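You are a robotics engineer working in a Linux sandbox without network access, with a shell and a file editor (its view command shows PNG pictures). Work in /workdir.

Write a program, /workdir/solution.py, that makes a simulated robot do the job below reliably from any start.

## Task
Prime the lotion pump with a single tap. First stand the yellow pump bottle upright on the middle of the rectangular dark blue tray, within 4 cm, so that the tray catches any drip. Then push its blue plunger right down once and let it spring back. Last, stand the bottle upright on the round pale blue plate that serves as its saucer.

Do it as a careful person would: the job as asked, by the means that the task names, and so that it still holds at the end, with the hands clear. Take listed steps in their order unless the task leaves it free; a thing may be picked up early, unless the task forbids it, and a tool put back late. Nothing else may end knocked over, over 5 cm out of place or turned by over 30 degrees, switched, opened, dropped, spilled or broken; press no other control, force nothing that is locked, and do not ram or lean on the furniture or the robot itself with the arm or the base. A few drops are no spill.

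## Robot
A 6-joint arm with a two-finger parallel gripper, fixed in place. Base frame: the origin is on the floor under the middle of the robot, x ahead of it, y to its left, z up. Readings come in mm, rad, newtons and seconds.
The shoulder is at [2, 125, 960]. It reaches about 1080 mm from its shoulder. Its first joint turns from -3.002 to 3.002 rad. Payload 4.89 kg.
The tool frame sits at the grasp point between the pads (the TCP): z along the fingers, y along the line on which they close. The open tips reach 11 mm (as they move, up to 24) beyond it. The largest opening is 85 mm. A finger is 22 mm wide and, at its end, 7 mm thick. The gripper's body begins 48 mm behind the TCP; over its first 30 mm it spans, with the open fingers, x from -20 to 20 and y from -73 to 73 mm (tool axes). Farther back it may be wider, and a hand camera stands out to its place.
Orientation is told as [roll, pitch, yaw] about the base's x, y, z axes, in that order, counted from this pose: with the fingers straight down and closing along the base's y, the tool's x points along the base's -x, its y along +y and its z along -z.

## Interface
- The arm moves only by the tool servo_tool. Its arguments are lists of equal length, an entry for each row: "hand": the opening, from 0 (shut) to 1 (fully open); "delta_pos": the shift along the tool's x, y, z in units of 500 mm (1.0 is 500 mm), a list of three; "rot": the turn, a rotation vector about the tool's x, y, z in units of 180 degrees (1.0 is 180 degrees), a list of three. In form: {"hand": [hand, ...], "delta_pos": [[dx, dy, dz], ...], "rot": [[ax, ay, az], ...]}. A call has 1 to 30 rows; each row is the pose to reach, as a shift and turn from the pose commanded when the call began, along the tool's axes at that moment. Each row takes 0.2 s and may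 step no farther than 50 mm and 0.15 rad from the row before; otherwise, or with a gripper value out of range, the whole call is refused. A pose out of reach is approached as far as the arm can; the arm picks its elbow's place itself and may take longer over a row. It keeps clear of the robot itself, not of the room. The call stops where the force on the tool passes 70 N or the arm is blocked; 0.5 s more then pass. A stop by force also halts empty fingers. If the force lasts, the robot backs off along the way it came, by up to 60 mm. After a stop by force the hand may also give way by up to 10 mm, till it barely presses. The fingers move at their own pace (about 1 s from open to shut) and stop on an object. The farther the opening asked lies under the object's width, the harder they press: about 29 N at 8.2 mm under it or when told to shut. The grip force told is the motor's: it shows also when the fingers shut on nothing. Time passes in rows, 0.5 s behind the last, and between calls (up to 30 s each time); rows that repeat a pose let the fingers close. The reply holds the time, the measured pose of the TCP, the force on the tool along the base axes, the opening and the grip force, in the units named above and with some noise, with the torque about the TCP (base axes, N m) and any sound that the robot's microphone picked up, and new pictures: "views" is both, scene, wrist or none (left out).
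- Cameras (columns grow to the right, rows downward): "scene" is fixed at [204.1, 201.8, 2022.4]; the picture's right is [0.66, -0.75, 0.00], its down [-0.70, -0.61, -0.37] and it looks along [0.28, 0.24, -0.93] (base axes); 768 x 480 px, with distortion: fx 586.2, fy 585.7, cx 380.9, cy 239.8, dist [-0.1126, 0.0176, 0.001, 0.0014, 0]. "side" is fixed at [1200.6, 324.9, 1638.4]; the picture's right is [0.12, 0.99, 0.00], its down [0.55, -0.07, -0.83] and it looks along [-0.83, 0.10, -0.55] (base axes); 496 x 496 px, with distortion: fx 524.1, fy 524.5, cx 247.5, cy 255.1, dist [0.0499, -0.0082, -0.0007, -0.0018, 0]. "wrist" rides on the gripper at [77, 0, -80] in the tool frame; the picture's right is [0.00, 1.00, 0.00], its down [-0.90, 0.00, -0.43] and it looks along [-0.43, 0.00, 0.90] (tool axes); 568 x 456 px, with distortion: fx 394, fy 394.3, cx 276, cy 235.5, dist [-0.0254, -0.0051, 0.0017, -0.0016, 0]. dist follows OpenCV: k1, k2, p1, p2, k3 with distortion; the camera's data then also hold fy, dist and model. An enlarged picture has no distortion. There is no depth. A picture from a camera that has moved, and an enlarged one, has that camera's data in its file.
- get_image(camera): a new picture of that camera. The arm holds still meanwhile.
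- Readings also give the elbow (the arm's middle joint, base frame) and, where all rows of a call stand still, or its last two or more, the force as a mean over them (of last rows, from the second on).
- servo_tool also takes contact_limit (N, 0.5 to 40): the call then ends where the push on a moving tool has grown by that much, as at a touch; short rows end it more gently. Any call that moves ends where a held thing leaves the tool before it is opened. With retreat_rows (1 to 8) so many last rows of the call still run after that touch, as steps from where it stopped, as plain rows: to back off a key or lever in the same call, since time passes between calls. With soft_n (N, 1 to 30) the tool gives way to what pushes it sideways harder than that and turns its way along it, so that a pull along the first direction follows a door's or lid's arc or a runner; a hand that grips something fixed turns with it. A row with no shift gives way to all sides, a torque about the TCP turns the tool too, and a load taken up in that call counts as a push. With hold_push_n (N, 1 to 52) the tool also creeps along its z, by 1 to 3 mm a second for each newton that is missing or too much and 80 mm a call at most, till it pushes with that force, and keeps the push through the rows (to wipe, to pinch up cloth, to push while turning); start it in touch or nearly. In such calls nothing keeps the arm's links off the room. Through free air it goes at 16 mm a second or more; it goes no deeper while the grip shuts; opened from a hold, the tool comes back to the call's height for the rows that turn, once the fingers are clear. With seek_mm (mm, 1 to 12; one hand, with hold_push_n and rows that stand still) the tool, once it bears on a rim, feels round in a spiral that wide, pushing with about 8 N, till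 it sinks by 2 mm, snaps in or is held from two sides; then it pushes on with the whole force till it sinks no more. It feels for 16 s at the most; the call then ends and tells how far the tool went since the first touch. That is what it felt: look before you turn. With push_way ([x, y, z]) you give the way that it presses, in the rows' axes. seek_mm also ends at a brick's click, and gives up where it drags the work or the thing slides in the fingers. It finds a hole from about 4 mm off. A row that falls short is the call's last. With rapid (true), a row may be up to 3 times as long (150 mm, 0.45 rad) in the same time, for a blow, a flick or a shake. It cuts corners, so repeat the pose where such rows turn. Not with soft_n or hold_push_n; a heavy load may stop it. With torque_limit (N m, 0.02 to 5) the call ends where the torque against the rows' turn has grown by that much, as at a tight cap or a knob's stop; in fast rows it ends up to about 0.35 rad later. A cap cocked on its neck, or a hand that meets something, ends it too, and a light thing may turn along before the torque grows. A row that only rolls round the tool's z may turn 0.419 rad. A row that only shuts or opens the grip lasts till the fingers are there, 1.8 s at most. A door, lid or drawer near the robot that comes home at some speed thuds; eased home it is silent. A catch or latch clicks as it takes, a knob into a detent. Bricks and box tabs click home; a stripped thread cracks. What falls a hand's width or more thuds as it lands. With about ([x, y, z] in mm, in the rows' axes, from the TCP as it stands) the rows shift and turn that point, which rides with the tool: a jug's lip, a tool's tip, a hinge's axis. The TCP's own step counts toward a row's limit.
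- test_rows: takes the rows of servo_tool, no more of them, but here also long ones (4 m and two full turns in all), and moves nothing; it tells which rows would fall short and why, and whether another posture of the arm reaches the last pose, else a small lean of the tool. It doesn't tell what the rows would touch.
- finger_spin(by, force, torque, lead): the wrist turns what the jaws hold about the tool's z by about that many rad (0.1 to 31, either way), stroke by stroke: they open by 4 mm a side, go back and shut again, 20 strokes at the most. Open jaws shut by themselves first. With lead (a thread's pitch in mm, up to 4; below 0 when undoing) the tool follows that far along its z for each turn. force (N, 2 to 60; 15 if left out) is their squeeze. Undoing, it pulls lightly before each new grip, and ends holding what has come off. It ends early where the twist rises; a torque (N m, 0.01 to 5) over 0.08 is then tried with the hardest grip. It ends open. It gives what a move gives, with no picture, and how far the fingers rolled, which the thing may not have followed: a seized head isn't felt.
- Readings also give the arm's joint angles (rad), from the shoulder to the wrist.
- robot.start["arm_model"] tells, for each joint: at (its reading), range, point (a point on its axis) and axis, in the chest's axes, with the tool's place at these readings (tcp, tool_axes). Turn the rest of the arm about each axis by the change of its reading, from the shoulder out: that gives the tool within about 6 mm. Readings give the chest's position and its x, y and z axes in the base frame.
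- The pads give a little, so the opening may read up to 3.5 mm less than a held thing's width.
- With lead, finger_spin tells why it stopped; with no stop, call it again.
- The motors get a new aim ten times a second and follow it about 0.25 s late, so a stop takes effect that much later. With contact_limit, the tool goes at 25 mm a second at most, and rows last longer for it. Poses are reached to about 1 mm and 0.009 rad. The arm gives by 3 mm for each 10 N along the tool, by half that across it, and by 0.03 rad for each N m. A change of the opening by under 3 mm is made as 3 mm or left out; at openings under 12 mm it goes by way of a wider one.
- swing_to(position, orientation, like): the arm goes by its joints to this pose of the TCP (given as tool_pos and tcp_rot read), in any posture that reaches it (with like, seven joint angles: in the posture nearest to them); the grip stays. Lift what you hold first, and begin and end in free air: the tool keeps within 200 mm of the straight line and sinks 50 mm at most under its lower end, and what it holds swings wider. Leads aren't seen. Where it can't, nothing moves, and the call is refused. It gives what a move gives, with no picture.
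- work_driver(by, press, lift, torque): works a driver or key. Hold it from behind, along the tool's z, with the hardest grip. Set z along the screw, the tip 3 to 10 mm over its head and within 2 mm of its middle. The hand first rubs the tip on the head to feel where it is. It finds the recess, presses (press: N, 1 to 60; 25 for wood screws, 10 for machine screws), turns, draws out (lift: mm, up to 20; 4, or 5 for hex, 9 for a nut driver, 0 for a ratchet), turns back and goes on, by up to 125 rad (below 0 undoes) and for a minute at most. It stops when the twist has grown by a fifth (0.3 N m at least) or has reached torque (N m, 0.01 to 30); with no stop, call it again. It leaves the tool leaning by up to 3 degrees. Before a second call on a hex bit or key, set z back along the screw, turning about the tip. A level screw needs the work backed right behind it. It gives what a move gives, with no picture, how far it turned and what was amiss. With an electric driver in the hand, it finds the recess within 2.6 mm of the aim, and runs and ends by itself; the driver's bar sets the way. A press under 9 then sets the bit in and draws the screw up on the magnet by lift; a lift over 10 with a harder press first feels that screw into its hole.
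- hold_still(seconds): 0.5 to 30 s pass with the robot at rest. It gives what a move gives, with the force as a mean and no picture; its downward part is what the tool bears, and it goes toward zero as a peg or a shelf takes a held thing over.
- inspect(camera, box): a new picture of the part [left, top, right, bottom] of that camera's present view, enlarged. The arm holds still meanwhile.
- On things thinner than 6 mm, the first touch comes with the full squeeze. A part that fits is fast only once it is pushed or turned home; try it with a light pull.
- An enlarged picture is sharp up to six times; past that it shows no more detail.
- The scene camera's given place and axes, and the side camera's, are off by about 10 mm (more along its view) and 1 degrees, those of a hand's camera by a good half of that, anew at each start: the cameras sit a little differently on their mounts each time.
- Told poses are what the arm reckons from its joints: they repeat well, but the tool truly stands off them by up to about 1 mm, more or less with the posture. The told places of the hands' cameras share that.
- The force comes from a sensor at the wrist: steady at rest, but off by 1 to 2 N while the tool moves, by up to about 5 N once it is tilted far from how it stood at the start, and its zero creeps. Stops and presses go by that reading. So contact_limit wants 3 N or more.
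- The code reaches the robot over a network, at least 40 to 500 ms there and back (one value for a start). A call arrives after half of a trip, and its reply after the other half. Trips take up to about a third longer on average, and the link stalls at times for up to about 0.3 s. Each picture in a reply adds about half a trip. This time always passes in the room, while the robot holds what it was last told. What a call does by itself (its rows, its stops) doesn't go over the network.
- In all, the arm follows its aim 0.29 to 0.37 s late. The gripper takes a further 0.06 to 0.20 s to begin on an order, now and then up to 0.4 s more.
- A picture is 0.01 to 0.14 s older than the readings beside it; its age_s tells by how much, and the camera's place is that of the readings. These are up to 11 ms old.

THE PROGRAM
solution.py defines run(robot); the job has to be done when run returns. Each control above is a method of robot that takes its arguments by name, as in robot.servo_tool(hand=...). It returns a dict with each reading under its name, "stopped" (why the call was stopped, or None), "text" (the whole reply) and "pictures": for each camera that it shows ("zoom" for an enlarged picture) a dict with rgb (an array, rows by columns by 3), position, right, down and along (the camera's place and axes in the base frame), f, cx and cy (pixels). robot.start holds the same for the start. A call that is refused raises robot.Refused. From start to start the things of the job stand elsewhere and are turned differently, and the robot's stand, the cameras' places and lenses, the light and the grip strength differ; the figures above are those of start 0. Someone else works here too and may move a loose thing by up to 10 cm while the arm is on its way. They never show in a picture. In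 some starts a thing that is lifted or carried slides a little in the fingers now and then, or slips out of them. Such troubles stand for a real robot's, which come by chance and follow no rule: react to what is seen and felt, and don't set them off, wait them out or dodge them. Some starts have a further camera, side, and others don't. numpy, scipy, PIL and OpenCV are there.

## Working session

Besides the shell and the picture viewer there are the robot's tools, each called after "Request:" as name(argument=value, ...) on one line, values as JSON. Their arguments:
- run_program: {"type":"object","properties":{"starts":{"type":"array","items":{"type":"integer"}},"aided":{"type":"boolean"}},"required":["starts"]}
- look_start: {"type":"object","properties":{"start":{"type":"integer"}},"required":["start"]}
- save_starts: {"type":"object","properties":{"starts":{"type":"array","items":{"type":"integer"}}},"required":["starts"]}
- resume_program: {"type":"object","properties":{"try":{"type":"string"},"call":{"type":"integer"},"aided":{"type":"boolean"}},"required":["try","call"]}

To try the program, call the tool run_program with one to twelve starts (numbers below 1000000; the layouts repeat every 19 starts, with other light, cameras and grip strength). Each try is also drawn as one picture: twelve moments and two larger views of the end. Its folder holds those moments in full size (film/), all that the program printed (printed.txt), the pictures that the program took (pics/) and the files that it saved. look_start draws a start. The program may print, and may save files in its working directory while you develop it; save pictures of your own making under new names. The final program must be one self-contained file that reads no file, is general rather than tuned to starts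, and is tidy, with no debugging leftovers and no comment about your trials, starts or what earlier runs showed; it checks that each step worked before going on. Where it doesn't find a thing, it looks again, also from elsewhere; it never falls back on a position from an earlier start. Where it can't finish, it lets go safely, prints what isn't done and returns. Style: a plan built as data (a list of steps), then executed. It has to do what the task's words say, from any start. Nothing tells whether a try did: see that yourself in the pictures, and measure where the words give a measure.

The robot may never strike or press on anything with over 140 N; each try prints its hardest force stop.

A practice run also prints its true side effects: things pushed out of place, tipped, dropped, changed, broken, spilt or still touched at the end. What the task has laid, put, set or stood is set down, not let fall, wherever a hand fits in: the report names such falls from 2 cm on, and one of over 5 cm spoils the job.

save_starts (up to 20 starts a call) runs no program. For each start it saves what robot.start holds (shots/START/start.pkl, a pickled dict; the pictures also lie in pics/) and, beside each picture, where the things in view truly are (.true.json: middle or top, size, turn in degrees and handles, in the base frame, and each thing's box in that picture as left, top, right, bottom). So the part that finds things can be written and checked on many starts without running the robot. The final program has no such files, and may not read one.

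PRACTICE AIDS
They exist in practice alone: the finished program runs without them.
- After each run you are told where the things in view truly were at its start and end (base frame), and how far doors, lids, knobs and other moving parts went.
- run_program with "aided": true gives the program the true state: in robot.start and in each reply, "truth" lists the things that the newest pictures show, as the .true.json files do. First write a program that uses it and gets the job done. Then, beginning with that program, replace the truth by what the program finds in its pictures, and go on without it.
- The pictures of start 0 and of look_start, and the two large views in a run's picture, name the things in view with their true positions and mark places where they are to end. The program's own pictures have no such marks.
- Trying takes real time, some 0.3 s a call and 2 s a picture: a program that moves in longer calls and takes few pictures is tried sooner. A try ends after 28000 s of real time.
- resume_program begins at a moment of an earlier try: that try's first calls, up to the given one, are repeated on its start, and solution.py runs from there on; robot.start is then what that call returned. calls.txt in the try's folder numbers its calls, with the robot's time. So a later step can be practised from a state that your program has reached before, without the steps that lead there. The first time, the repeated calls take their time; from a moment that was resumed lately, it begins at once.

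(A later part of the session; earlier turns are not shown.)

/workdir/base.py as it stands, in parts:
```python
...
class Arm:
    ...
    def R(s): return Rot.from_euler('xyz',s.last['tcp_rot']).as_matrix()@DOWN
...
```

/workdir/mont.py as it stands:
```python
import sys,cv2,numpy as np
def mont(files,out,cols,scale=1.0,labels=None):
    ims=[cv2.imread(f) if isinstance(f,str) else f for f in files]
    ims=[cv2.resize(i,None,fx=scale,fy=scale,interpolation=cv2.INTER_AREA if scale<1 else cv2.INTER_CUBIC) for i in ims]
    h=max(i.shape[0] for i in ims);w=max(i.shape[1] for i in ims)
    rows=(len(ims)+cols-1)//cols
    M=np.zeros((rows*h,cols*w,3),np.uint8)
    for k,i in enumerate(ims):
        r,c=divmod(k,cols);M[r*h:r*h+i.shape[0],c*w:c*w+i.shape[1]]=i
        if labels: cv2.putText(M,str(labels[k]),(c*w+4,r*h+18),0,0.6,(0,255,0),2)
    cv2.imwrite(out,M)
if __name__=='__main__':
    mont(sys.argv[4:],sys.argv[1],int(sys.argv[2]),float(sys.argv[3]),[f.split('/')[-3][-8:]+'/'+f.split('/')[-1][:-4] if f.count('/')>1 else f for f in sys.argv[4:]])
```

Request:
run_program(starts=[7,8,9,10,11,12,13,14,15,16,17,18], aided=true)

```text
start 7: the program ran to its end; ended at 52 s after 29 calls; force stops 0; side effects: none; picture: runs/005_start7/film.png
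truly, at the start (base frame, mm): lotion pump bottle middle [548.0, 472.0, 1021.0], turned -109.0 degrees; plastic tray inside top [738.0, 316.0, 914.0], turned -135.0 degrees; lotion pump bottle pump middle [551.0, 481.0, 1153.0], slid to -0.0 (shut 0.0, open 13.0); side plate middle [450.0, 663.0, 922.0], turned -133.0 degrees
truly, at the end (base frame, mm): lotion pump bottle middle [450.0, 662.0, 1026.0], turned -121.0 degrees; plastic tray inside top [738.0, 316.0, 914.0], turned -135.0 degrees; lotion pump bottle pump middle [455.0, 671.0, 1158.0], slid to -0.0 (shut 0.0, open 13.0); side plate middle [450.0, 663.0, 922.0], turned -133.0 degrees; lid middle [742.0, 757.0, 1054.0], turned -127.0 degrees; ballpoint pen middle [352.0, 850.0, 914.0], turned -55.0 degrees; receipt middle [233.0, 757.0, 911.0], its own corners [[297.0, 799.0, 910.0], [224.0, 832.0, 910.0], [169.0, 715.0, 910.0], [242.0, 681.0, 910.0]], 100% lying open; honey jar middle [742.0, 757.0, 984.0], turned -127.0 degrees; wallet middle [700.0, 594.0, 921.0], turned -131.0 degrees; flyer middle [629.0, 856.0, 910.0], its own corners [[647.0, 971.0, 910.0], [519.0, 818.0, 910.0], [611.0, 741.0, 910.0], [739.0, 894.0, 910.0]], 100% lying open; hairbrush middle [549.0, 957.0, 928.0], turned -140.0 degrees; ballpoint pen middle [666.0, 424.0, 914.0], turned -16.0 degrees
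truly, parts that move: lotion pump bottle pump slides from 0 (shut) to 13 (open) mm: -0 at the start, -0 to 10.8 on the way, -0 at the end

start 8: the program ran to its end; ended at 61 s after 29 calls; force stops 0; side effects: none; picture: runs/005_start8/film.png
truly, at the start (base frame, mm): lotion pump bottle middle [402.0, 441.0, 1021.0], turned 168.0 degrees; plastic tray inside top [632.0, 280.0, 914.0], turned -135.0 degrees; lotion pump bottle pump middle [412.0, 438.0, 1153.0], slid to -0.0 (shut 0.0, open 13.0); side plate middle [347.0, 650.0, 922.0], turned 46.0 degrees
truly, at the end (base frame, mm): lotion pump bottle middle [347.0, 650.0, 1026.0], turned -114.0 degrees; plastic tray inside top [632.0, 280.0, 914.0], turned -135.0 degrees; lotion pump bottle pump middle [351.0, 659.0, 1158.0], slid to -0.0 (shut 0.0, open 13.0); side plate middle [347.0, 650.0, 922.0], turned 45.0 degrees; lid middle [636.0, 721.0, 1054.0], turned -127.0 degrees; ballpoint pen middle [246.0, 815.0, 914.0], turned -55.0 degrees; receipt middle [127.0, 721.0, 911.0], its own corners [[191.0, 763.0, 910.0], [119.0, 797.0, 910.0], [64.0, 679.0, 910.0], [136.0, 645.0, 910.0]], 100% lying open; honey jar middle [636.0, 721.0, 984.0], turned -127.0 degrees; hairbrush middle [443.0, 922.0, 928.0], turned -140.0 degrees; flyer middle [523.0, 820.0, 910.0], its own corners [[542.0, 935.0, 910.0], [413.0, 782.0, 910.0], [505.0, 705.0, 910.0], [633.0, 858.0, 910.0]], 100% lying open; wallet middle [594.0, 559.0, 921.0], turned -131.0 degrees; hairbrush middle [357.0, 1008.0, 928.0], turned -132.0 degrees
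truly, parts that move: lotion pump bottle pump slides from 0 (shut) to 13 (open) mm: -0 at the start, -0 to 13 on the way, -0 at the end

start 9: the program ran to its end; ended at 63 s after 29 calls; force stops 0; side effects: none; picture: runs/005_start9/film.png
truly, at the start (base frame, mm): lotion pump bottle middle [509.0, 446.0, 1021.0], turned -39.0 degrees; plastic tray inside top [703.0, 280.0, 914.0], turned -135.0 degrees; lotion pump bottle pump middle [501.0, 452.0, 1153.0], slid to -0.0 (shut 0.0, open 13.0); side plate middle [411.0, 617.0, 922.0], turned 139.0 degrees
truly, at the end (base frame, mm): lotion pump bottle middle [413.0, 617.0, 1026.0], turned 65.0 degrees; plastic tray inside top [703.0, 280.0, 914.0], turned -135.0 degrees; lotion pump bottle pump middle [408.0, 608.0, 1158.0], slid to -0.0 (shut 0.0, open 13.0); side plate middle [411.0, 617.0, 922.0], turned 139.0 degrees; lid middle [707.0, 721.0, 1054.0], turned -127.0 degrees; ballpoint pen middle [317.0, 815.0, 914.0], turned -55.0 degrees; receipt middle [198.0, 721.0, 911.0], its own corners [[262.0, 763.0, 910.0], [189.0, 797.0, 910.0], [134.0, 679.0, 910.0], [207.0, 645.0, 910.0]], 100% lying open; wallet middle [665.0, 559.0, 921.0], turned -131.0 degrees; honey jar middle [707.0, 721.0, 984.0], turned -127.0 degrees; flyer middle [594.0, 820.0, 910.0], its own corners [[612.0, 936.0, 910.0], [484.0, 782.0, 910.0], [576.0, 705.0, 910.0], [704.0, 858.0, 910.0]], 100% lying open; hairbrush middle [513.0, 922.0, 928.0], turned -140.0 degrees; ballpoint pen middle [631.0, 389.0, 914.0], turned -16.0 degrees
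truly, parts that move: lotion pump bottle pump slides from 0 (shut) to 13 (open) mm: -0 at the start, -0 to 13 on the way, -0 at the end

start 10: the program ran to its end; ended at 58 s after 29 calls; force stops 0; side effects: none; picture: runs/005_start10/film.png
truly, at the start (base frame, mm): lotion pump bottle middle [443.0, 525.0, 1021.0], turned -130.0 degrees; plastic tray inside top [667.0, 316.0, 914.0], turned -135.0 degrees; lotion pump bottle pump middle [450.0, 533.0, 1153.0], slid to -0.0 (shut 0.0, open 13.0); side plate middle [353.0, 665.0, 922.0], turned -135.0 degrees
truly, at the end (base frame, mm): lotion pump bottle middle [352.0, 665.0, 1026.0], turned -114.0 degrees; plastic tray inside top [667.0, 316.0, 914.0], turned -135.0 degrees; lotion pump bottle pump middle [356.0, 675.0, 1158.0], slid to -0.0 (shut 0.0, open 13.0); side plate middle [353.0, 665.0, 922.0], turned -135.0 degrees; ballpoint pen middle [281.0, 850.0, 914.0], turned -55.0 degrees; lid middle [672.0, 757.0, 1054.0], turned -127.0 degrees; receipt middle [162.0, 757.0, 911.0], its own corners [[226.0, 799.0, 910.0], [154.0, 832.0, 910.0], [99.0, 715.0, 910.0], [171.0, 681.0, 910.0]], 100% lying open; wallet middle [629.0, 594.0, 921.0], turned -131.0 degrees; honey jar middle [672.0, 757.0, 984.0], turned -127.0 degrees; hairbrush middle [478.0, 957.0, 928.0], turned -140.0 degrees; flyer middle [558.0, 856.0, 910.0], its own corners [[577.0, 971.0, 910.0], [448.0, 818.0, 910.0], [540.0, 741.0, 910.0], [669.0, 894.0, 910.0]], 100% lying open
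truly, parts that move: lotion pump bottle pump slides from 0 (shut) to 13 (open) mm: -0 at the start, -0 to 13 on the way, -0 at the end

start 11: the program ran to its end; ended at 59 s after 29 calls; force stops 0; side effects: none; picture: runs/005_start11/film.png
truly, at the start (base frame, mm): lotion pump bottle middle [402.0, 463.0, 1021.0], turned 58.0 degrees; plastic tray inside top [667.0, 316.0, 914.0], turned -135.0 degrees; lotion pump bottle pump middle [397.0, 455.0, 1153.0], slid to -0.0 (shut 0.0, open 13.0); side plate middle [364.0, 680.0, 922.0], turned 129.0 degrees
truly, at the end (base frame, mm): lotion pump bottle middle [365.0, 679.0, 1026.0], turned 66.0 degrees; plastic tray inside top [667.0, 316.0, 914.0], turned -135.0 degrees; lotion pump bottle pump middle [361.0, 670.0, 1158.0], slid to -0.0 (shut 0.0, open 13.0); side plate middle [364.0, 680.0, 922.0], turned 129.0 degrees; lid middle [672.0, 757.0, 1054.0], turned -127.0 degrees; ballpoint pen middle [281.0, 850.0, 914.0], turned -55.0 degrees; receipt middle [162.0, 757.0, 911.0], its own corners [[226.0, 799.0, 910.0], [154.0, 832.0, 910.0], [99.0, 715.0, 910.0], [171.0, 681.0, 910.0]], 100% lying open; hairbrush middle [478.0, 957.0, 928.0], turned -140.0 degrees; honey jar middle [672.0, 757.0, 984.0], turned -127.0 degrees; flyer middle [558.0, 856.0, 910.0], its own corners [[577.0, 971.0, 910.0], [448.0, 818.0, 910.0], [540.0, 741.0, 910.0], [669.0, 894.0, 910.0]], 100% lying open; wallet middle [629.0, 594.0, 921.0], turned -131.0 degrees
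truly, parts that move: lotion pump bottle pump slides from 0 (shut) to 13 (open) mm: -0 at the start, -0 to 11.3 on the way, -0 at the end

start 12: the program ran to its end; ended at 61 s after 29 calls; force stops 0; side effects: none; picture: runs/005_start12/film.png
truly, at the start (base frame, mm): lotion pump bottle middle [383.0, 423.0, 1021.0], turned 148.0 degrees; plastic tray inside top [632.0, 280.0, 914.0], turned -135.0 degrees; lotion pump bottle pump middle [392.0, 418.0, 1153.0], slid to -0.0 (shut 0.0, open 13.0); side plate middle [318.0, 629.0, 922.0], turned -135.0 degrees
truly, at the end (base frame, mm): lotion pump bottle middle [318.0, 628.0, 1026.0], turned -112.0 degrees; plastic tray inside top [632.0, 280.0, 914.0], turned -135.0 degrees; lotion pump bottle pump middle [321.0, 637.0, 1158.0], slid to -0.0 (shut 0.0, open 13.0); side plate middle [318.0, 629.0, 922.0], turned -135.0 degrees; ballpoint pen middle [246.0, 815.0, 914.0], turned -55.0 degrees; lid middle [636.0, 721.0, 1054.0], turned -127.0 degrees; receipt middle [127.0, 721.0, 911.0], its own corners [[191.0, 763.0, 910.0], [118.0, 797.0, 910.0], [63.0, 679.0, 910.0], [136.0, 645.0, 910.0]], 100% lying open; wallet middle [594.0, 559.0, 921.0], turned -131.0 degrees; honey jar middle [636.0, 721.0, 984.0], turned -127.0 degrees; hairbrush middle [443.0, 922.0, 928.0], turned -140.0 degrees; flyer middle [523.0, 820.0, 910.0], its own corners [[541.0, 935.0, 910.0], [413.0, 782.0, 910.0], [505.0, 705.0, 910.0], [633.0, 858.0, 910.0]], 100% lying open
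truly, parts that move: lotion pump bottle pump slides from 0 (shut) to 13 (open) mm: -0 at the start, -0 to 13 on the way, -0 at the end; clothespin jaw turns from 0 (shut) to 12 (open) degrees: -0 at the start, -0 to -0 on the way, -0 at the end

start 13: the program ran to its end; ended at 55 s after 29 calls; force stops 0; side effects: none; picture: runs/005_start13/film.png
truly, at the start (base frame, mm): lotion pump bottle middle [451.0, 512.0, 1021.0], turned 87.0 degrees; plastic tray inside top [667.0, 316.0, 914.0], turned -135.0 degrees; lotion pump bottle pump middle [450.0, 502.0, 1153.0], slid to -0.0 (shut 0.0, open 13.0); side plate middle [342.0, 693.0, 922.0], turned 50.0 degrees
truly, at the end (base frame, mm): lotion pump bottle middle [342.0, 693.0, 1026.0], turned 68.0 degrees; plastic tray inside top [667.0, 316.0, 914.0], turned -135.0 degrees; lotion pump bottle pump middle [338.0, 684.0, 1158.0], slid to -0.0 (shut 0.0, open 13.0); side plate middle [342.0, 693.0, 922.0], turned 50.0 degrees; ballpoint pen middle [281.0, 850.0, 914.0], turned -55.0 degrees; receipt middle [162.0, 757.0, 911.0], its own corners [[226.0, 799.0, 910.0], [154.0, 832.0, 910.0], [99.0, 715.0, 910.0], [171.0, 681.0, 910.0]], 100% lying open; lid middle [672.0, 757.0, 1054.0], turned -127.0 degrees; hairbrush middle [478.0, 957.0, 928.0], turned -140.0 degrees; flyer middle [558.0, 856.0, 910.0], its own corners [[577.0, 971.0, 910.0], [448.0, 818.0, 910.0], [540.0, 741.0, 910.0], [669.0, 894.0, 910.0]], 100% lying open; honey jar middle [672.0, 757.0, 984.0], turned -127.0 degrees; wallet middle [629.0, 594.0, 921.0], turned -131.0 degrees; booklet middle [155.0, 948.0, 915.0], turned -133.0 degrees; hairbrush middle [392.0, 1044.0, 928.0], turned -132.0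 degrees
truly, parts that move: lotion pump bottle pump slides from 0 (shut) to 13 (open) mm: -0 at the start, -0 to 12.3 on the way, -0 at the end

start 14: the program ran to its end; ended at 69 s after 29 calls; force stops 0; side effects: none; picture: runs/005_start14/film.png
truly, at the start (base frame, mm): lotion pump bottle middle [416.0, 521.0, 1021.0], turned -176.0 degrees; plastic tray inside top [632.0, 351.0, 914.0], turned -135.0 degrees; lotion pump bottle pump middle [426.0, 522.0, 1153.0], slid to -0.0 (shut 0.0, open 13.0); side plate middle [335.0, 724.0, 922.0], turned -37.0 degrees
truly, at the end (base frame, mm): lotion pump bottle middle [333.0, 722.0, 1026.0], turned -111.0 degrees; plastic tray inside top [632.0, 351.0, 914.0], turned -135.0 degrees; lotion pump bottle pump middle [337.0, 731.0, 1158.0], slid to -0.0 (shut 0.0, open 13.0); side plate middle [335.0, 724.0, 922.0], turned -37.0 degrees; lid middle [636.0, 792.0, 1054.0], turned -127.0 degrees; ballpoint pen middle [246.0, 886.0, 914.0], turned -55.0 degrees; receipt middle [127.0, 792.0, 911.0], its own corners [[191.0, 834.0, 910.0], [119.0, 868.0, 910.0], [64.0, 750.0, 910.0], [136.0, 716.0, 910.0]], 100% lying open; hairbrush middle [443.0, 993.0, 928.0], turned -140.0 degrees; honey jar middle [636.0, 792.0, 984.0], turned -127.0 degrees; flyer middle [523.0, 891.0, 910.0], its own corners [[542.0, 1006.0, 910.0], [413.0, 853.0, 910.0], [505.0, 776.0, 910.0], [633.0, 929.0, 910.0]], 100% lying open; wallet middle [594.0, 629.0, 921.0], turned -131.0 degrees; hairbrush middle [357.0, 1079.0, 928.0], turned -132.0 degrees
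truly, parts that move: lotion pump bottle pump slides from 0 (shut) to 13 (open) mm: -0 at the start, -0 to 12.1 on the way, -0 at the end

start 15: the program ran to its end; ended at 63 s after 29 calls; force stops 0; side effects: none; picture: runs/005_start15/film.png
truly, at the start (base frame, mm): lotion pump bottle middle [390.0, 489.0, 1021.0], turned -69.0 degrees; plastic tray inside top [632.0, 351.0, 914.0], turned -135.0 degrees; lotion pump bottle pump middle [386.0, 498.0, 1153.0], slid to -0.0 (shut 0.0, open 13.0); side plate middle [324.0, 726.0, 922.0], turned -149.0 degrees
truly, at the end (base frame, mm): lotion pump bottle middle [326.0, 725.0, 1026.0], turned -110.0 degrees; plastic tray inside top [632.0, 351.0, 914.0], turned -135.0 degrees; lotion pump bottle pump middle [329.0, 734.0, 1158.0], slid to -0.0 (shut 0.0, open 13.0); side plate middle [324.0, 726.0, 922.0], turned -149.0 degrees; ballpoint pen middle [246.0, 886.0, 914.0], turned -55.0 degrees; lid middle [636.0, 792.0, 1054.0], turned -127.0 degrees; receipt middle [127.0, 792.0, 911.0], its own corners [[191.0, 834.0, 910.0], [118.0, 868.0, 910.0], [63.0, 750.0, 910.0], [136.0, 716.0, 910.0]], 100% lying open; hairbrush middle [443.0, 993.0, 928.0], turned -140.0 degrees; honey jar middle [636.0, 792.0, 984.0], turned -127.0 degrees; flyer middle [523.0, 891.0, 910.0], its own corners [[541.0, 1006.0, 910.0], [413.0, 853.0, 910.0], [505.0, 776.0, 910.0], [633.0, 929.0, 910.0]], 100% lying open; wallet middle [594.0, 629.0, 921.0], turned -131.0 degrees; hairbrush middle [356.0, 1079.0, 928.0], turned -132.0 degrees; booklet middle [120.0, 983.0, 915.0], turned -133.0 degrees
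truly, parts that move: lotion pump bottle pump slides from 0 (shut) to 13 (open) mm: -0 at the start, -0 to 13 on the way, -0 at the end

start 16: the program ran to its end; ended at 60 s after 29 calls; force stops 0; side effects: none; picture: runs/005_start16/film.png
truly, at the start (base frame, mm): lotion pump bottle middle [476.0, 537.0, 1021.0], turned 64.0 degrees; plastic tray inside top [703.0, 351.0, 914.0], turned -135.0 degrees; lotion pump bottle pump middle [472.0, 529.0, 1153.0], slid to -0.0 (shut 0.0, open 13.0); side plate middle [389.0, 700.0, 922.0], turned -135.0 degrees
truly, at the end (base frame, mm): lotion pump bottle middle [389.0, 698.0, 1026.0], turned 65.0 degrees; plastic tray inside top [703.0, 351.0, 914.0], turned -135.0 degrees; lotion pump bottle pump middle [385.0, 689.0, 1158.0], slid to -0.0 (shut 0.0, open 13.0); side plate middle [389.0, 700.0, 922.0], turned -135.0 degrees; ballpoint pen middle [317.0, 886.0, 914.0], turned -55.0 degrees; lid middle [707.0, 792.0, 1054.0], turned -127.0 degrees; receipt middle [198.0, 792.0, 911.0], its own corners [[262.0, 834.0, 910.0], [189.0, 868.0, 910.0], [134.0, 750.0, 910.0], [207.0, 716.0, 910.0]], 100% lying open; honey jar middle [707.0, 792.0, 984.0], turned -127.0 degrees; wallet middle [665.0, 629.0, 921.0], turned -131.0 degrees; hairbrush middle [513.0, 993.0, 928.0], turned -140.0 degrees; flyer middle [594.0, 891.0, 910.0], its own corners [[612.0, 1006.0, 910.0], [484.0, 853.0, 910.0], [576.0, 776.0, 910.0], [704.0, 929.0, 910.0]], 100% lying open
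truly, parts that move: lotion pump bottle pump slides from 0 (shut) to 13 (open) mm: -0 at the start, -0 to 12.1 on the way, -0 at the end

start 17: the program ran to its end; ended at 45 s after 27 calls; force stops 0; side effects: none; picture: runs/005_start17/film.png
truly, at the start (base frame, mm): lotion pump bottle middle [452.0, 499.0, 1021.0], turned 77.0 degrees; plastic tray inside top [703.0, 351.0, 914.0], turned -135.0 degrees; lotion pump bottle pump middle [449.0, 489.0, 1153.0], slid to -0.0 (shut 0.0, open 13.0); side plate middle [389.0, 700.0, 922.0], turned -135.0 degrees
truly, at the end (base frame, mm): lotion pump bottle middle [700.0, 353.0, 1025.0], turned 27.0 degrees; plastic tray inside top [701.0, 351.0, 913.0], turned -135.0 degrees; lotion pump bottle pump middle [691.0, 349.0, 1157.0], slid to -0.0 (shut 0.0, open 13.0); side plate middle [389.0, 700.0, 922.0], turned -135.0 degrees; plastic tray middle [701.0, 351.0, 920.0], turned -135.0 degrees; ballpoint pen middle [630.0, 460.0, 914.0], turned -16.0 degrees; flyer middle [841.0, 219.0, 910.0], its own corners [[866.0, 316.0, 910.0], [742.0, 216.0, 910.0], [817.0, 122.0, 911.0], [941.0, 223.0, 910.0]], 100% lying open; newsletter middle [789.0, 556.0, 910.0], its own corners [[826.0, 680.0, 910.0], [660.0, 536.0, 910.0], [752.0, 431.0, 910.0], [918.0, 575.0, 910.0]], 100% lying open
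truly, parts that move: lotion pump bottle pump slides from 0 (shut) to 13 (open) mm: -0 at the start, -0 to 13 on the way, -0 at the end; clothespin jaw turns from 0 (shut) to 12 (open) degrees: -0 at the start, -0 to -0 on the way, -0 at the end
FAILED

start 18: the program ran to its end; ended at 70 s after 29 calls; force stops 0; side effects: none; picture: runs/005_start18/film.png
truly, at the start (base frame, mm): lotion pump bottle middle [515.0, 500.0, 1021.0], turned 146.0 degrees; plastic tray inside top [703.0, 280.0, 914.0], turned -135.0 degrees; lotion pump bottle pump middle [524.0, 495.0, 1153.0], slid to -0.0 (shut 0.0, open 13.0); side plate middle [404.0, 647.0, 922.0], turned -55.0 degrees
truly, at the end (base frame, mm): lotion pump bottle middle [404.0, 646.0, 1026.0], turned -118.0 degrees; plastic tray inside top [703.0, 280.0, 913.0], turned -135.0 degrees; lotion pump bottle pump middle [409.0, 655.0, 1158.0], slid to -0.0 (shut 0.0, open 13.0); side plate middle [404.0, 647.0, 922.0], turned -55.0 degrees; lid middle [707.0, 721.0, 1054.0], turned -127.0 degrees; ballpoint pen middle [317.0, 815.0, 914.0], turned -55.0 degrees; receipt middle [198.0, 721.0, 911.0], its own corners [[262.0, 763.0, 910.0], [189.0, 797.0, 910.0], [134.0, 679.0, 910.0], [207.0, 645.0, 910.0]], 100% lying open; honey jar middle [707.0, 721.0, 984.0], turned -127.0 degrees; hairbrush middle [513.0, 922.0, 928.0], turned -140.0 degrees; flyer middle [594.0, 820.0, 910.0], its own corners [[612.0, 936.0, 910.0], [484.0, 782.0, 910.0], [576.0, 705.0, 910.0], [704.0, 858.0, 910.0]], 100% lying open; wallet middle [665.0, 559.0, 921.0], turned -131.0 degrees; hairbrush middle [427.0, 1008.0, 928.0], turned -132.0 degrees
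truly, parts that move: lotion pump bottle pump slides from 0 (shut) to 13 (open) mm: -0 at the start, -0 to 13 on the way, -0 at the end
```

```bash
cd /workdir; cat runs/005_start17/log.txt | cut -c1-230 | grep -v -E "^(elbow|chest|joint|time_s|tool_pos|tcp_rot|moment|gripper_|wrist_f)" | head -60; tail -1 runs/005_start17/log.txt | cut -c1-900; python3 - <<'E'
import pickle,numpy as np
for s in range(7,19):
    P=pickle.load(open(f'/workdir/runs/005_start{s}/pics.pkl','rb'))
    print(s,[(t,round(r['tool_pos'][2]-T['lotion pump bottle']['centre'][2]),T['lotion pump bottle']['tilt']) for t,c,p,T,r in P[3:] if c=='wrist' and t in('at','lift','over')])
E
```

```text
over 2.7 [462.3, 433.6, 1341.7] [-0.003, 0.147, 0.581] F [-0.2, 0.0, 0.6] w 85.2 0.0 None
     B [452.0, 499.0, 1021.0] 77.0 0 T [703.0, 351.0, 914.0] -135.0 P [389.0, 700.0, 922.0]
look 4.9 [452.2, 498.7, 1269.2] [-0.001, 0.176, -0.241] F [0.2, -0.2, -0.4] w 85.2 0.0 None
     B [452.0, 499.0, 1021.0] 77.0 0 T [703.0, 351.0, 914.0] -135.0 P [389.0, 700.0, 922.0]
look 8.9 [459.1, 466.6, 1265.6] [0.0, -0.084, 1.757] F [-0.4, 0.4, 0.1] w 85.2 0.2 None
     B [452.0, 499.0, 1021.0] 77.0 0 T [703.0, 351.0, 914.0] -135.0 P [389.0, 700.0, 922.0]
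pre 10.5 [450.5, 495.3, 1214.7] [0.002, -0.347, 1.34] F [0.5, -0.6, -0.2] w 68.4 0.1 None
     B [452.0, 499.0, 1021.0] 77.0 0 T [703.0, 351.0, 914.0] -135.0 P [389.0, 700.0, 922.0]
at 12.3 [451.8, 494.5, 1139.8] [-0.005, -0.351, 1.344] F [0.4, -1.0, 0.3] w 68.4 0.1 None
     B [452.0, 499.0, 1021.0] 77.0 0 T [703.0, 351.0, 914.0] -135.0 P [389.0, 700.0, 922.0]
shut 14.1 [451.6, 494.5, 1140.0] [-0.007, -0.349, 1.346] F [-0.2, -0.5, 0.4] w 32.4 42.9 None
lift 16.2 [451.5, 494.5, 1181.8] [-0.004, -0.354, 1.344] F [1.0, -0.7, -6.5] w 32.4 42.9 None
     B [452.0, 499.0, 1063.0] 77.0 1 T [703.0, 351.0, 914.0] -135.0 P [389.0, 700.0, 922.0]
over 20.4 [699.4, 350.3, 1180.7] [-0.002, -0.347, 0.504] F [-0.2, -0.6, -6.7] w 32.4 42.9 None
     B [702.0, 353.0, 1062.0] 29.0 1 T [703.0, 351.0, 914.0] -135.0 P [389.0, 700.0, 922.0]
set 24.1 [700.3, 349.0, 1144.1] [0.005, -0.349, 0.494] F [0.1, -0.2, -4.2] w 32.4 42.4 stopped in row 10: the force on the tool changed by as much as was asked; the commanded pose now lies on the row's line, as far along as the to
up 26.9 [699.2, 349.1, 1219.3] [0.005, -0.349, 0.494] F [0.5, 0.1, 0.5] w 68.0 0.2 None
     B [702.0, 354.0, 1025.0] 28.0 0 T [703.0, 351.0, 913.0] -135.0 P [389.0, 700.0, 922.0]
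touch 31.0 [701.8, 353.8, 1185.8] [0.007, 0.002, 0.484] F [0.0, 0.2, 2.9] w 0.0 32.7 stopped in row 5: the force on the tool changed by as much as was asked; the commanded pose now lies on the row's line, as far along as the tool 
half 32.3 [701.6, 353.8, 1175.4] [0.005, -0.007, 0.483] F [0.2, 0.2, 19.3] w 0.0 33.0 None
more 33.2 [702.0, 353.8, 1174.1] [0.002, -0.007, 0.483] F [-0.4, 0.0, 25.1] w 0.0 33.1 None
pre 36.0 [698.9, 351.7, 1219.5] [0.002, -0.352, 0.489] F [0.7, -0.5, 0.0] w 68.0 0.0 None
     B [702.0, 354.0, 1025.0] 28.0 0 T [703.0, 351.0, 913.0] -135.0 P [389.0, 700.0, 922.0]
at 38.0 [698.1, 351.7, 1143.2] [0.002, -0.351, 0.489] F [0.9, -0.7, 0.8] w 68.0 0.2 None
     B [702.0, 354.0, 1025.0] 28.0 0 T [703.0, 351.0, 913.0] -135.0 P [389.0, 700.0, 922.0]
shut 39.8 [698.0, 351.7, 1143.4] [0.002, -0.351, 0.489] F [0.7, -0.4, 0.9] w 32.4 42.8 None
lift 41.3 [698.4, 352.0, 1179.7] [0.002, -0.346, 0.489] F [0.0, -0.4, 0.8] w 22.1 33.7 stopped in row 6: the held thing left the tool; the commanded pose is now the measured one
     B [700.0, 353.0, 1025.0] 27.0 0 T [701.0, 351.0, 914.0] -135.0 P [389.0, 700.0, 922.0]
mean force: [0.4, -0.48, 0.52]
stopped in row 6: the held thing left the tool; the commanded pose is now the measured one
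fail 41.3 [698.4, 352.0, 1179.7] [0.002, -0.346, 0.489] F [0.0, -0.4, 0.8] w 22.1 33.7 stopped in row 6: the held thing left the tool; the commanded pose is now the measured one
     B [700.0, 353.0, 1025.0] 27.0 0 T [701.0, 351.0, 913.0] -135.0 P [389.0, 700.0, 922.0]
up 44.8 [698.2, 352.0, 1299.3] [0.002, -0.347, 0.489] F [0.3, -0.6, 0.8] w 68.0 0.1 None
     B [700.0, 353.0, 1025.0] 27.0 0 T [701.0, 351.0, 913.0] -135.0 P [389.0, 700.0, 922.0]
{'stopped': None, 'text': 'would fall short: row 2 (row 2: joint 3 at its end (1 is at the shoulder); short by 374.0 mm and 0.0 rad; no clear posture reaches the last pose from here)', 'would fall short': 'row 2 (row 2: joint 3 at
{'stopped': None, 'text': 'would fall short: row 2 (row 2: joint 3 at its end (1 is at the shoulder); short by 374.0 mm and 0.0 rad; no clear posture reaches the last pose from here)', 'would fall short': 'row 2 (row 2: joint 3 at its end (1 is at the shoulder); short by 374.0 mm and 0.0 rad; no clear posture reaches the last pose from here)'}
7 [('at', 119, 0), ('lift', 119, 0), ('over', 119, 1), ('at', 120, 0), ('lift', 120, 0), ('over', 124, 0)]
8 [('at', 118, 0), ('lift', 118, 0), ('over', 119, 0), ('at', 118, 0), ('lift', 119, 0), ('over', 118, 0)]
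9 [('at', 119, 0), ('lift', 119, 0), ('over', 119, 0), ('at', 119, 0), ('lift', 119, 0), ('over', 119, 0)]
10 [('at', 118, 0), ('lift', 118, 0), ('over', 123, 0), ('at', 118, 0), ('lift', 118, 0), ('over', 118, 0)]
11 [('at', 118, 0), ('lift', 119, 0), ('over', 119, 0), ('at', 118, 0), ('lift', 118, 0), ('over', 119, 1)]
12 [('at', 119, 0), ('lift', 119, 0), ('over', 119, 0), ('at', 119, 0), ('lift', 120, 0), ('over', 120, 0)]
13 [('at', 118, 0), ('lift', 118, 0), ('over', 119, 0), ('at', 119, 0), ('lift', 119, 0), ('over', 119, 0)]
14 [('at', 118, 0), ('lift', 118, 0), ('over', 119, 1), ('at', 119, 0), ('lift', 119, 0), ('over', 119, 0)]
15 [('at', 120, 0), ('lift', 119, 0), ('over', 126, 1), ('at', 120, 0), ('lift', 120, 0), ('over', 119, 0)]
16 [('at', 118, 0), ('lift', 118, 0), ('over', 125, 1), ('at', 118, 0), ('lift', 119, 0), ('over', 125, 1)]
17 [('at', 119, 0), ('lift', 119, 1), ('over', 119, 1), ('at', 118, 0), ('lift', 155, 0)]
18 [('at', 119, 0), ('lift', 119, 0), ('over', 120, 0), ('at', 119, 0), ('lift', 120, 0), ('over', 119, 0)]
```

View /workdir/runs/005_start17/film.png

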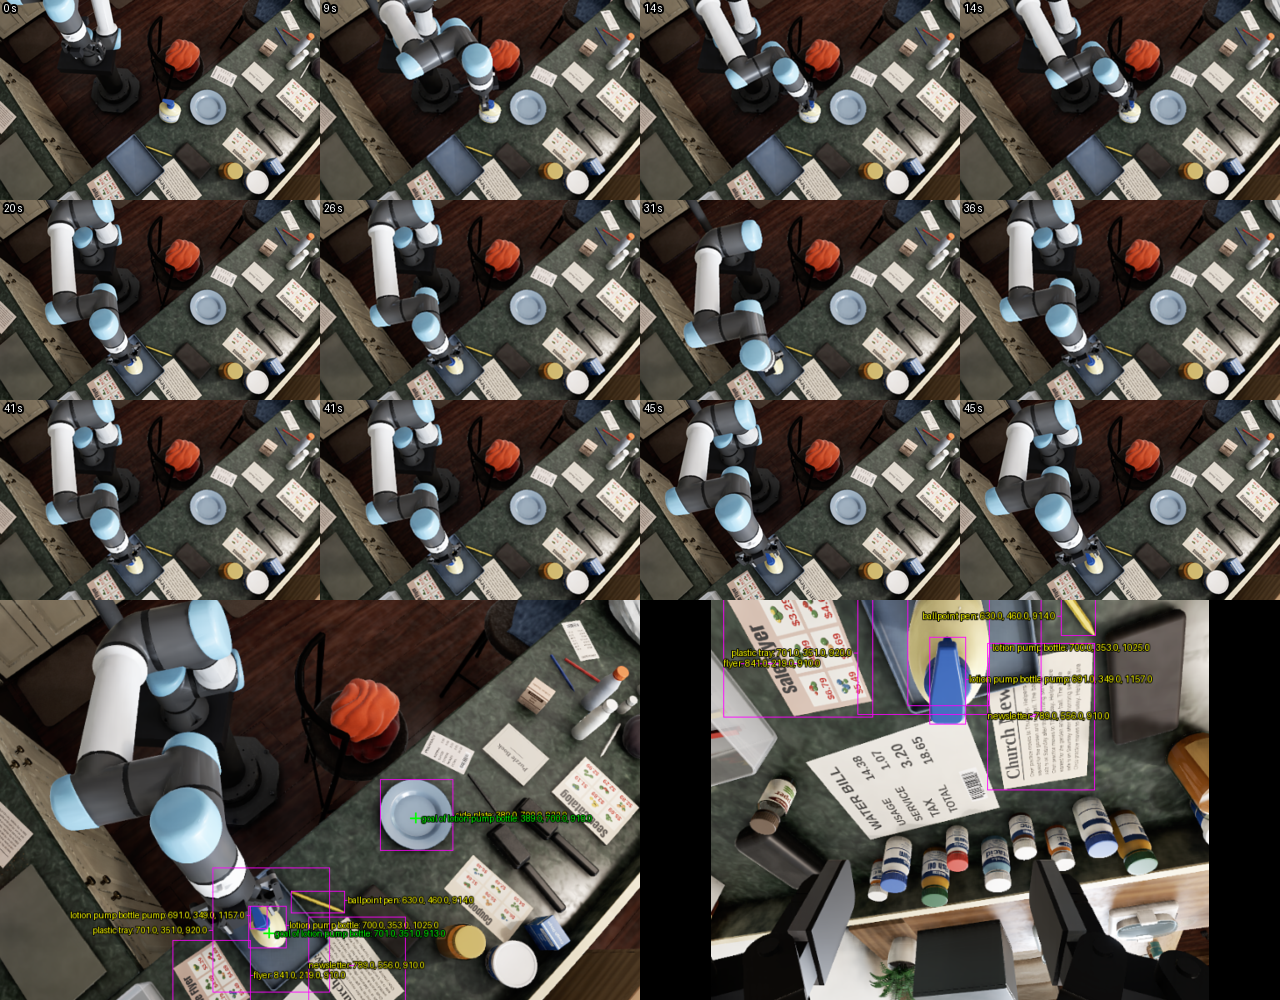

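```bash
cd /workdir; python3 - <<'E'
import pickle,cv2
from mont import mont
ims=[];lab=[]
for s in (9,15):
    P=pickle.load(open(f'runs/005_start{s}/pics.pkl','rb'))
    for t,c,p,T,r in P:
        if c=='wrist' and t!='lift' and not (t in('pre','at') and len(ims)%10>5): ims.append(p['rgb'][...,::-1].copy());lab.append(f'{s} {t}')
mont(ims,'v/a.png',5,0.55,lab)
E
```

```text
(no output)
```

View /workdir/v/a.png

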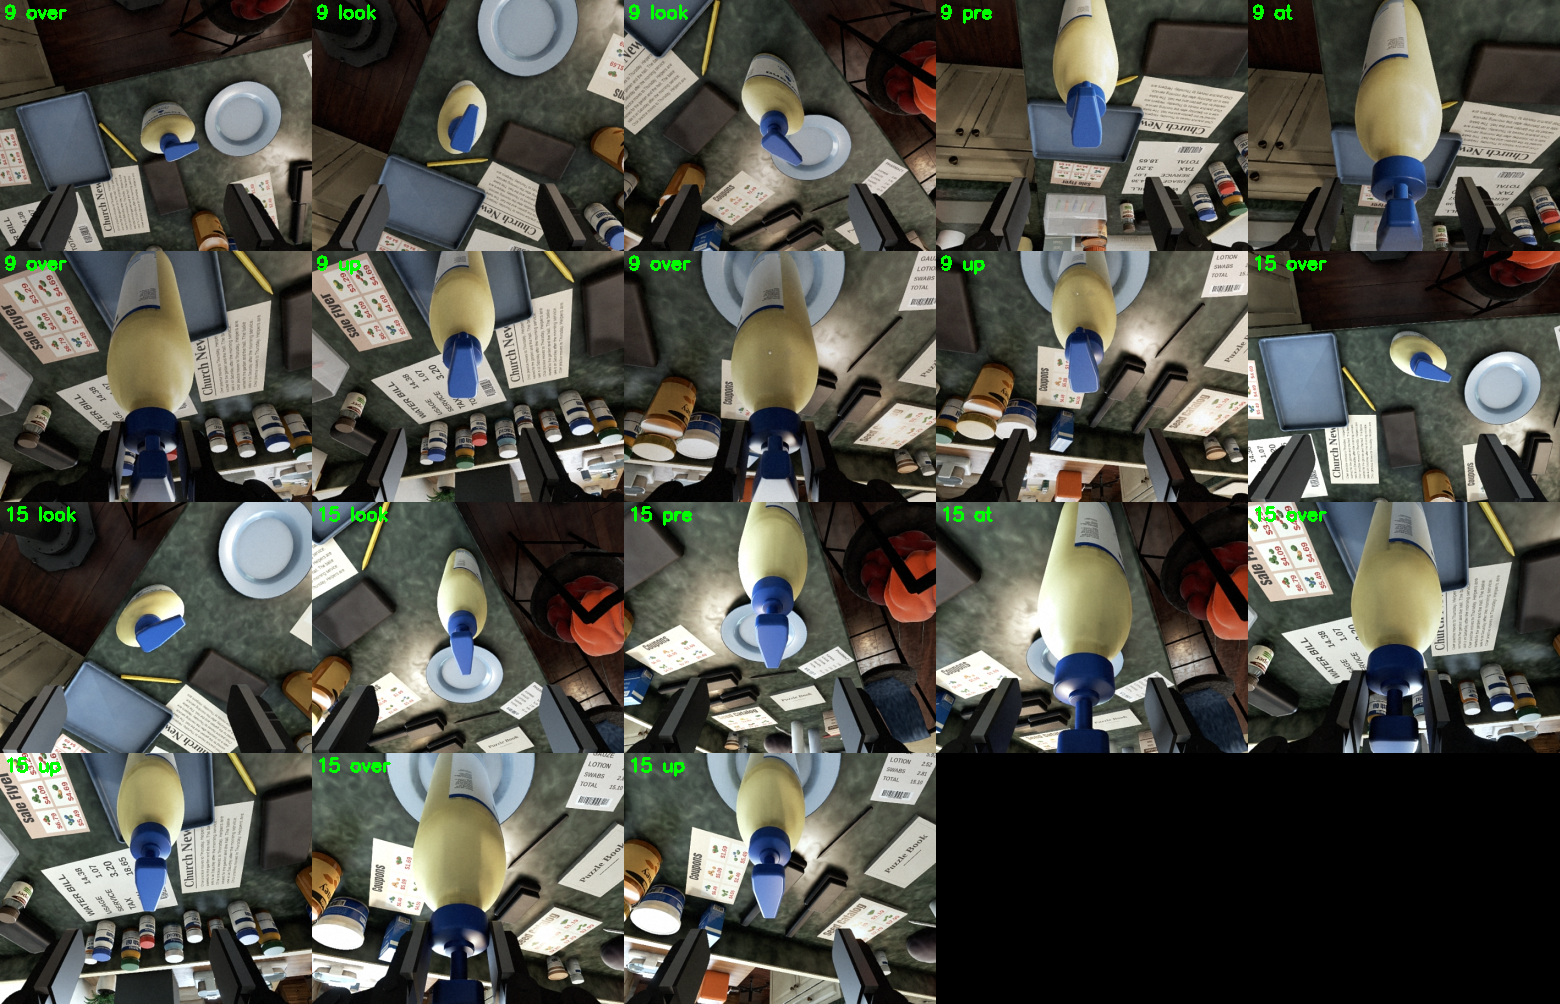

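```bash
cd /workdir; python3 - <<'E'
import pickle,cv2
from mont import mont
P=pickle.load(open('runs/003_start0/pics.pkl','rb'))
Q=pickle.load(open('runs/005_start15/pics.pkl','rb'))
f=lambda p,x,y,w: cv2.resize(p['rgb'][y:y+w,x:x+w,::-1],(480,480),interpolation=cv2.INTER_CUBIC)
mont([f(P[0],150,10,200),f(P[3],175,150,200),f(Q[4][2],150,230,226)],'v/a.png',3)
E
```

```text
(no output)
```

View /workdir/v/a.png

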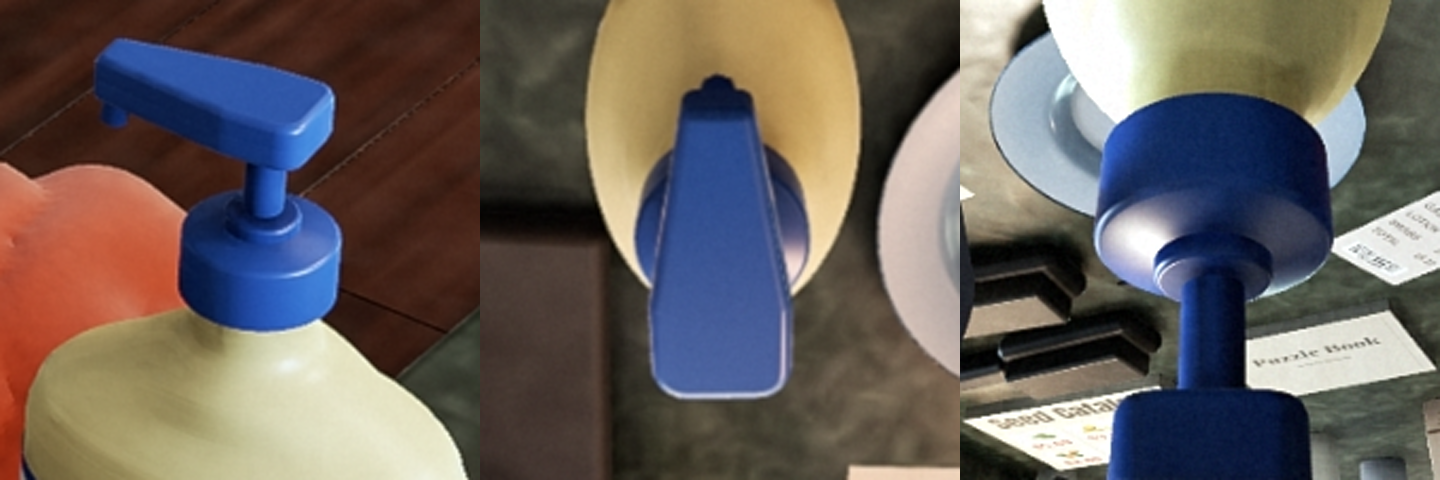

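```bash
cd /workdir; cat > shapefit.py <<'E'
"""Offline: fit the bottle's shape and the wrist mount to aided pictures."""
import pickle,sys,numpy as np,cv2
from scipy.spatial.transform import Rotation as Rot
from scipy.optimize import least_squares
from scipy.ndimage import map_coordinates
S=dict(cr=16.7,cz0=203,cz1=217,cz2=219,sr=4.3,hb=13,hw=11,hm=8,ht=34,htw=5.5,hz0=238,hz1=242,hch=1.5,
       a=50,b=32.5,e=2.1,z1=165,s2=.95,s3=.78,s4=.45,a0=.92,b2=.95,b3=.8,b4=.55)
def ring(a,b,z,e=2,n=40,x=0):
    t=np.linspace(0,2*np.pi,n,endpoint=False);c,s=np.cos(t),np.sin(t)
    return np.c_[x+a*np.sign(c)*abs(c)**(2/e),b*np.sign(s)*abs(s)**(2/e),np.full(n,float(z))]
def parts(S):
    g=type('G',(),S)
    def plan(k,z0,z1): return [[x,s*y,z] for x,y,z in((-g.hb+k,g.hw-3,z0),(-g.hb+3,g.hw-k,z0),(g.hm,g.hw-k,z0),(g.ht-k,g.htw-k,z1)) for s in(1,-1)]
    head=np.array(plan(g.hch,250,250)+plan(0,250-g.hch,250-g.hch)+plan(0,g.hz0,g.hz1))
    spout=np.r_[ring(2.8,2.8,g.hz1,n=8,x=g.ht-3.5),ring(2.8,2.8,g.hz1-6,n=8,x=g.ht-3.5)]
    stem=np.r_[ring(g.sr,g.sr,219,n=12),ring(g.sr,g.sr,240,n=12)]
    collar=np.r_[ring(g.cr,g.cr,g.cz0),ring(g.cr,g.cr,g.cz1),ring(g.cr-2,g.cr-2,g.cz2),ring(8,8,222,n=12)]
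    body=np.r_[ring(g.a*g.a0,g.b*g.a0,0,g.e),ring(g.a,g.b,7,g.e),ring(g.a,g.b,g.z1,g.e),ring(g.a*g.s2,g.b*g.b2,176,g.e),ring(g.a*g.s3,g.b*g.b3,185,g.e),ring(g.a*g.s4,g.b*g.b4,195,g.e)]
    return [(head,0),(spout,0),(stem,0),(collar,0),(body,1)]
def proj(p,X,m):
    A=np.array([p['right'],p['down'],p['along']]);c=Rot.from_rotvec(m[:3]/1000).apply((X-p['position'])@A.T)+m[3:]
    x,y=c[:,0]/c[:,2],c[:,1]/c[:,2];k1,k2,p1,p2,k3=p.get('dist',[0]*5);r=x*x+y*y;d=1+r*(k1+r*k2)
    return np.c_[p['cx']+p['f']*(x*d+2*p1*x*y+p2*(r+2*x*x)),p['cy']+p.get('fy',p['f'])*(y*d+p1*(r+2*y*y)+2*p2*x*y)]
def place(X,q): return Rot.from_euler('z',q[3]/50).apply(X)+q[:3]
def match(p,F,q,m,S,L):
    P=parts(S);U=[proj(p,place(X,q),m).astype('f4') for X,_ in P];H=[cv2.convexHull(u,returnPoints=False)[:,0] for u in U];out=[]
    for k,(u,h) in enumerate(zip(U,H)):
        if k in(1,): continue
        nx=np.roll(h,-1);ln=np.linalg.norm(u[nx]-u[h],axis=1);cum=np.r_[0,np.cumsum(ln)];s=np.arange(0,cum[-1],4. if k<4 else 8.)
        i=np.searchsorted(cum,s,'right')-1;t=((s-cum[i])/ln[i])[:,None];pt=u[h[i]]*(1-t)+u[nx[i]]*t
        d=(u[nx[i]]-u[h[i]])/ln[i,None];n=np.c_[d[:,1],-d[:,0]]
        ok=(pt>8).all(1)&(pt[:,0]<560)&(pt[:,1]<448)
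        for j in range(4):
            if j!=k: ok&=np.array([cv2.pointPolygonTest(U[j][H[j]],tuple(map(float,a)),True)<-2 for a in pt])
        o=np.arange(-L-2,L+2.01,.5);pp=pt[:,None]+o[None,:,None]*n[:,None]
        pr=map_coordinates(F[P[k][1]],[pp[...,1],pp[...,0]],order=1,mode='nearest');g=pr[:,:-4]-pr[:,4:];oo=o[2:-2]
        b=np.argmax(g*np.exp(-.5*(oo/L)**2),1).clip(1,g.shape[1]-2);r=np.arange(len(b));a_,b_,c_=g[r,b-1],g[r,b],g[r,b+1]
        off=oo[b]+.5*np.clip(.5*(a_-c_)/np.minimum(a_-2*b_+c_,-1e-6),-1,1);ok&=b_>12
        out.append((k,h[i][ok],nx[i][ok],t[ok],(pt+off[:,None]*n)[ok],n[ok]))
    return out,[u[h] for u,h in zip(U,H)]
def feats(p):
    r=cv2.GaussianBlur(p['rgb'].astype('f4'),(0,0),.7);return [r[...,2]-.75*(r[...,0]+r[...,1]),(r[...,0]+r[...,1])/2-r[...,2]]
if __name__=='__main__':
    D=[]
    for s in (8,9,11,12,13,15,18):
        P=pickle.load(open(f'runs/005_start{s}/pics.pkl','rb'))[:5];b=P[0][3]['lotion pump bottle']
        D.append(([(p[2],feats(p[2])) for p in P],np.r_[b['centre'][:2],910,np.radians(b['yaw']+180)*50]))
    K=list(S);x0=np.array([S[k] for k in K],float);sg=np.array([.1 if v<3 and k!='hch' else 3 for k,v in S.items()])
    x=np.r_[x0,np.zeros(10*len(D))];nk=len(K)
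    for it,L in enumerate((26,18,10,5,4,3,3,2)):
        Sx=dict(zip(K,x[:nk]));Ms=[[match(p,F,q+x[nk+10*d+6:nk+10*d+10],x[nk+10*d:nk+10*d+6],Sx,L)[0] for p,F in V] for d,(V,q) in enumerate(D)]
        def res(x):
            P=parts(dict(zip(K,x[:nk])));R=[(x[:nk]-x0)/sg*(100 if it<3 else 1)]
            for d,(V,q) in enumerate(D):
                m=x[nk+10*d:nk+10*d+6];dq=x[nk+10*d+6:nk+10*d+10];R+=[m/np.array([9,9,9,5,5,5.]),dq*np.array([4,4,20,4])]
                for (p,F),M in zip(V,Ms[d]):
                    X=np.concatenate([P[k][0][i]*(1-t)+P[k][0][j]*t for k,i,j,t,e,n in M])
                    r=((proj(p,place(X,q+dq),m)-np.concatenate([a[4] for a in M]))*np.concatenate([a[5] for a in M])).sum(1);c=L/3
                    R.append(np.sign(r)*c*np.sqrt(np.log1p((r/c)**2))*.6)
            return np.concatenate(R)
        o=least_squares(res,x,max_nfev=4,x_scale=np.r_[sg,np.ones(10*len(D))*3]);x=o.x;print(L,np.median(abs(o.fun))/.6,flush=True)
    Sx=dict(zip(K,x[:nk]));print({k:round(float(v),2) for k,v in Sx.items()});print(x[nk:].reshape(-1,10).round(1))
    from mont import mont
    ims=[]
    for d in (1,5):
        for p,F in D[d][0][1:]:
            im=cv2.resize(p['rgb'][...,::-1],None,fx=2,fy=2)
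            for h in match(p,F,D[d][1]+x[nk+10*d+6:nk+10*d+10],x[nk+10*d:nk+10*d+6],Sx,3)[1]: cv2.polylines(im,[((h*2+.5)*16).astype('i4')],True,(0,0,255),1,cv2.LINE_AA,4)
            ims.append(im[150:,330:790])
    mont(ims,'v/a.png',4,.75)
E
time python3 shapefit.py
```

```text
26 1.1966291976380552
18 0.8563757348766553
10 0.7485456786975568
5 0.3789996406270548
4 0.3478634911151348
3 0.33118404635608945
3 0.3258851949999922
2 0.3283742753068855
{'cr': 16.24, 'cz0': 203.74, 'cz1': 217.22, 'cz2': 218.8, 'sr': 4.05, 'hb': 10.76, 'hw': 10.57, 'hm': 6.12, 'ht': 37.66, 'htw': 4.45, 'hz0': 238.37, 'hz1': 241.95, 'hch': 1.18, 'a': 49.75, 'b': 32.29, 'e': 2.04, 'z1': 164.1, 's2': 0.88, 's3': 0.74, 's4': 0.42, 'a0': 0.92, 'b2': 0.88, 'b3': 0.79, 'b4': 0.46}
[[ -1.4   0.3  -3.   -0.1  -0.5  -3.2   0.   -0.5  -0.   -0. ]
 [ 10.7 -13.4  -0.5   1.    8.1   8.3   0.1  -0.6   0.    0.1]
 [ -0.6   2.8  -5.2  -5.6  -1.3  -1.4   0.1  -0.1  -0.    0.2]
 [  2.3  -7.6   8.5  -0.4  -1.1   3.6  -0.2  -0.4   0.   -0. ]
 [  3.3   0.6  -8.3  -0.1  -6.2   2.1   0.3   0.2  -0.    0.1]
 [  2.2  -0.2  -5.2  -2.5   4.   -3.   -0.4  -0.3   0.    0.1]
 [  7.1  -1.2  -2.5  -1.3   0.5   0.5   0.2  -0.2  -0.    0. ]]
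real	0m17.647s
user	0m20.073s
sys	0m0.234s
```

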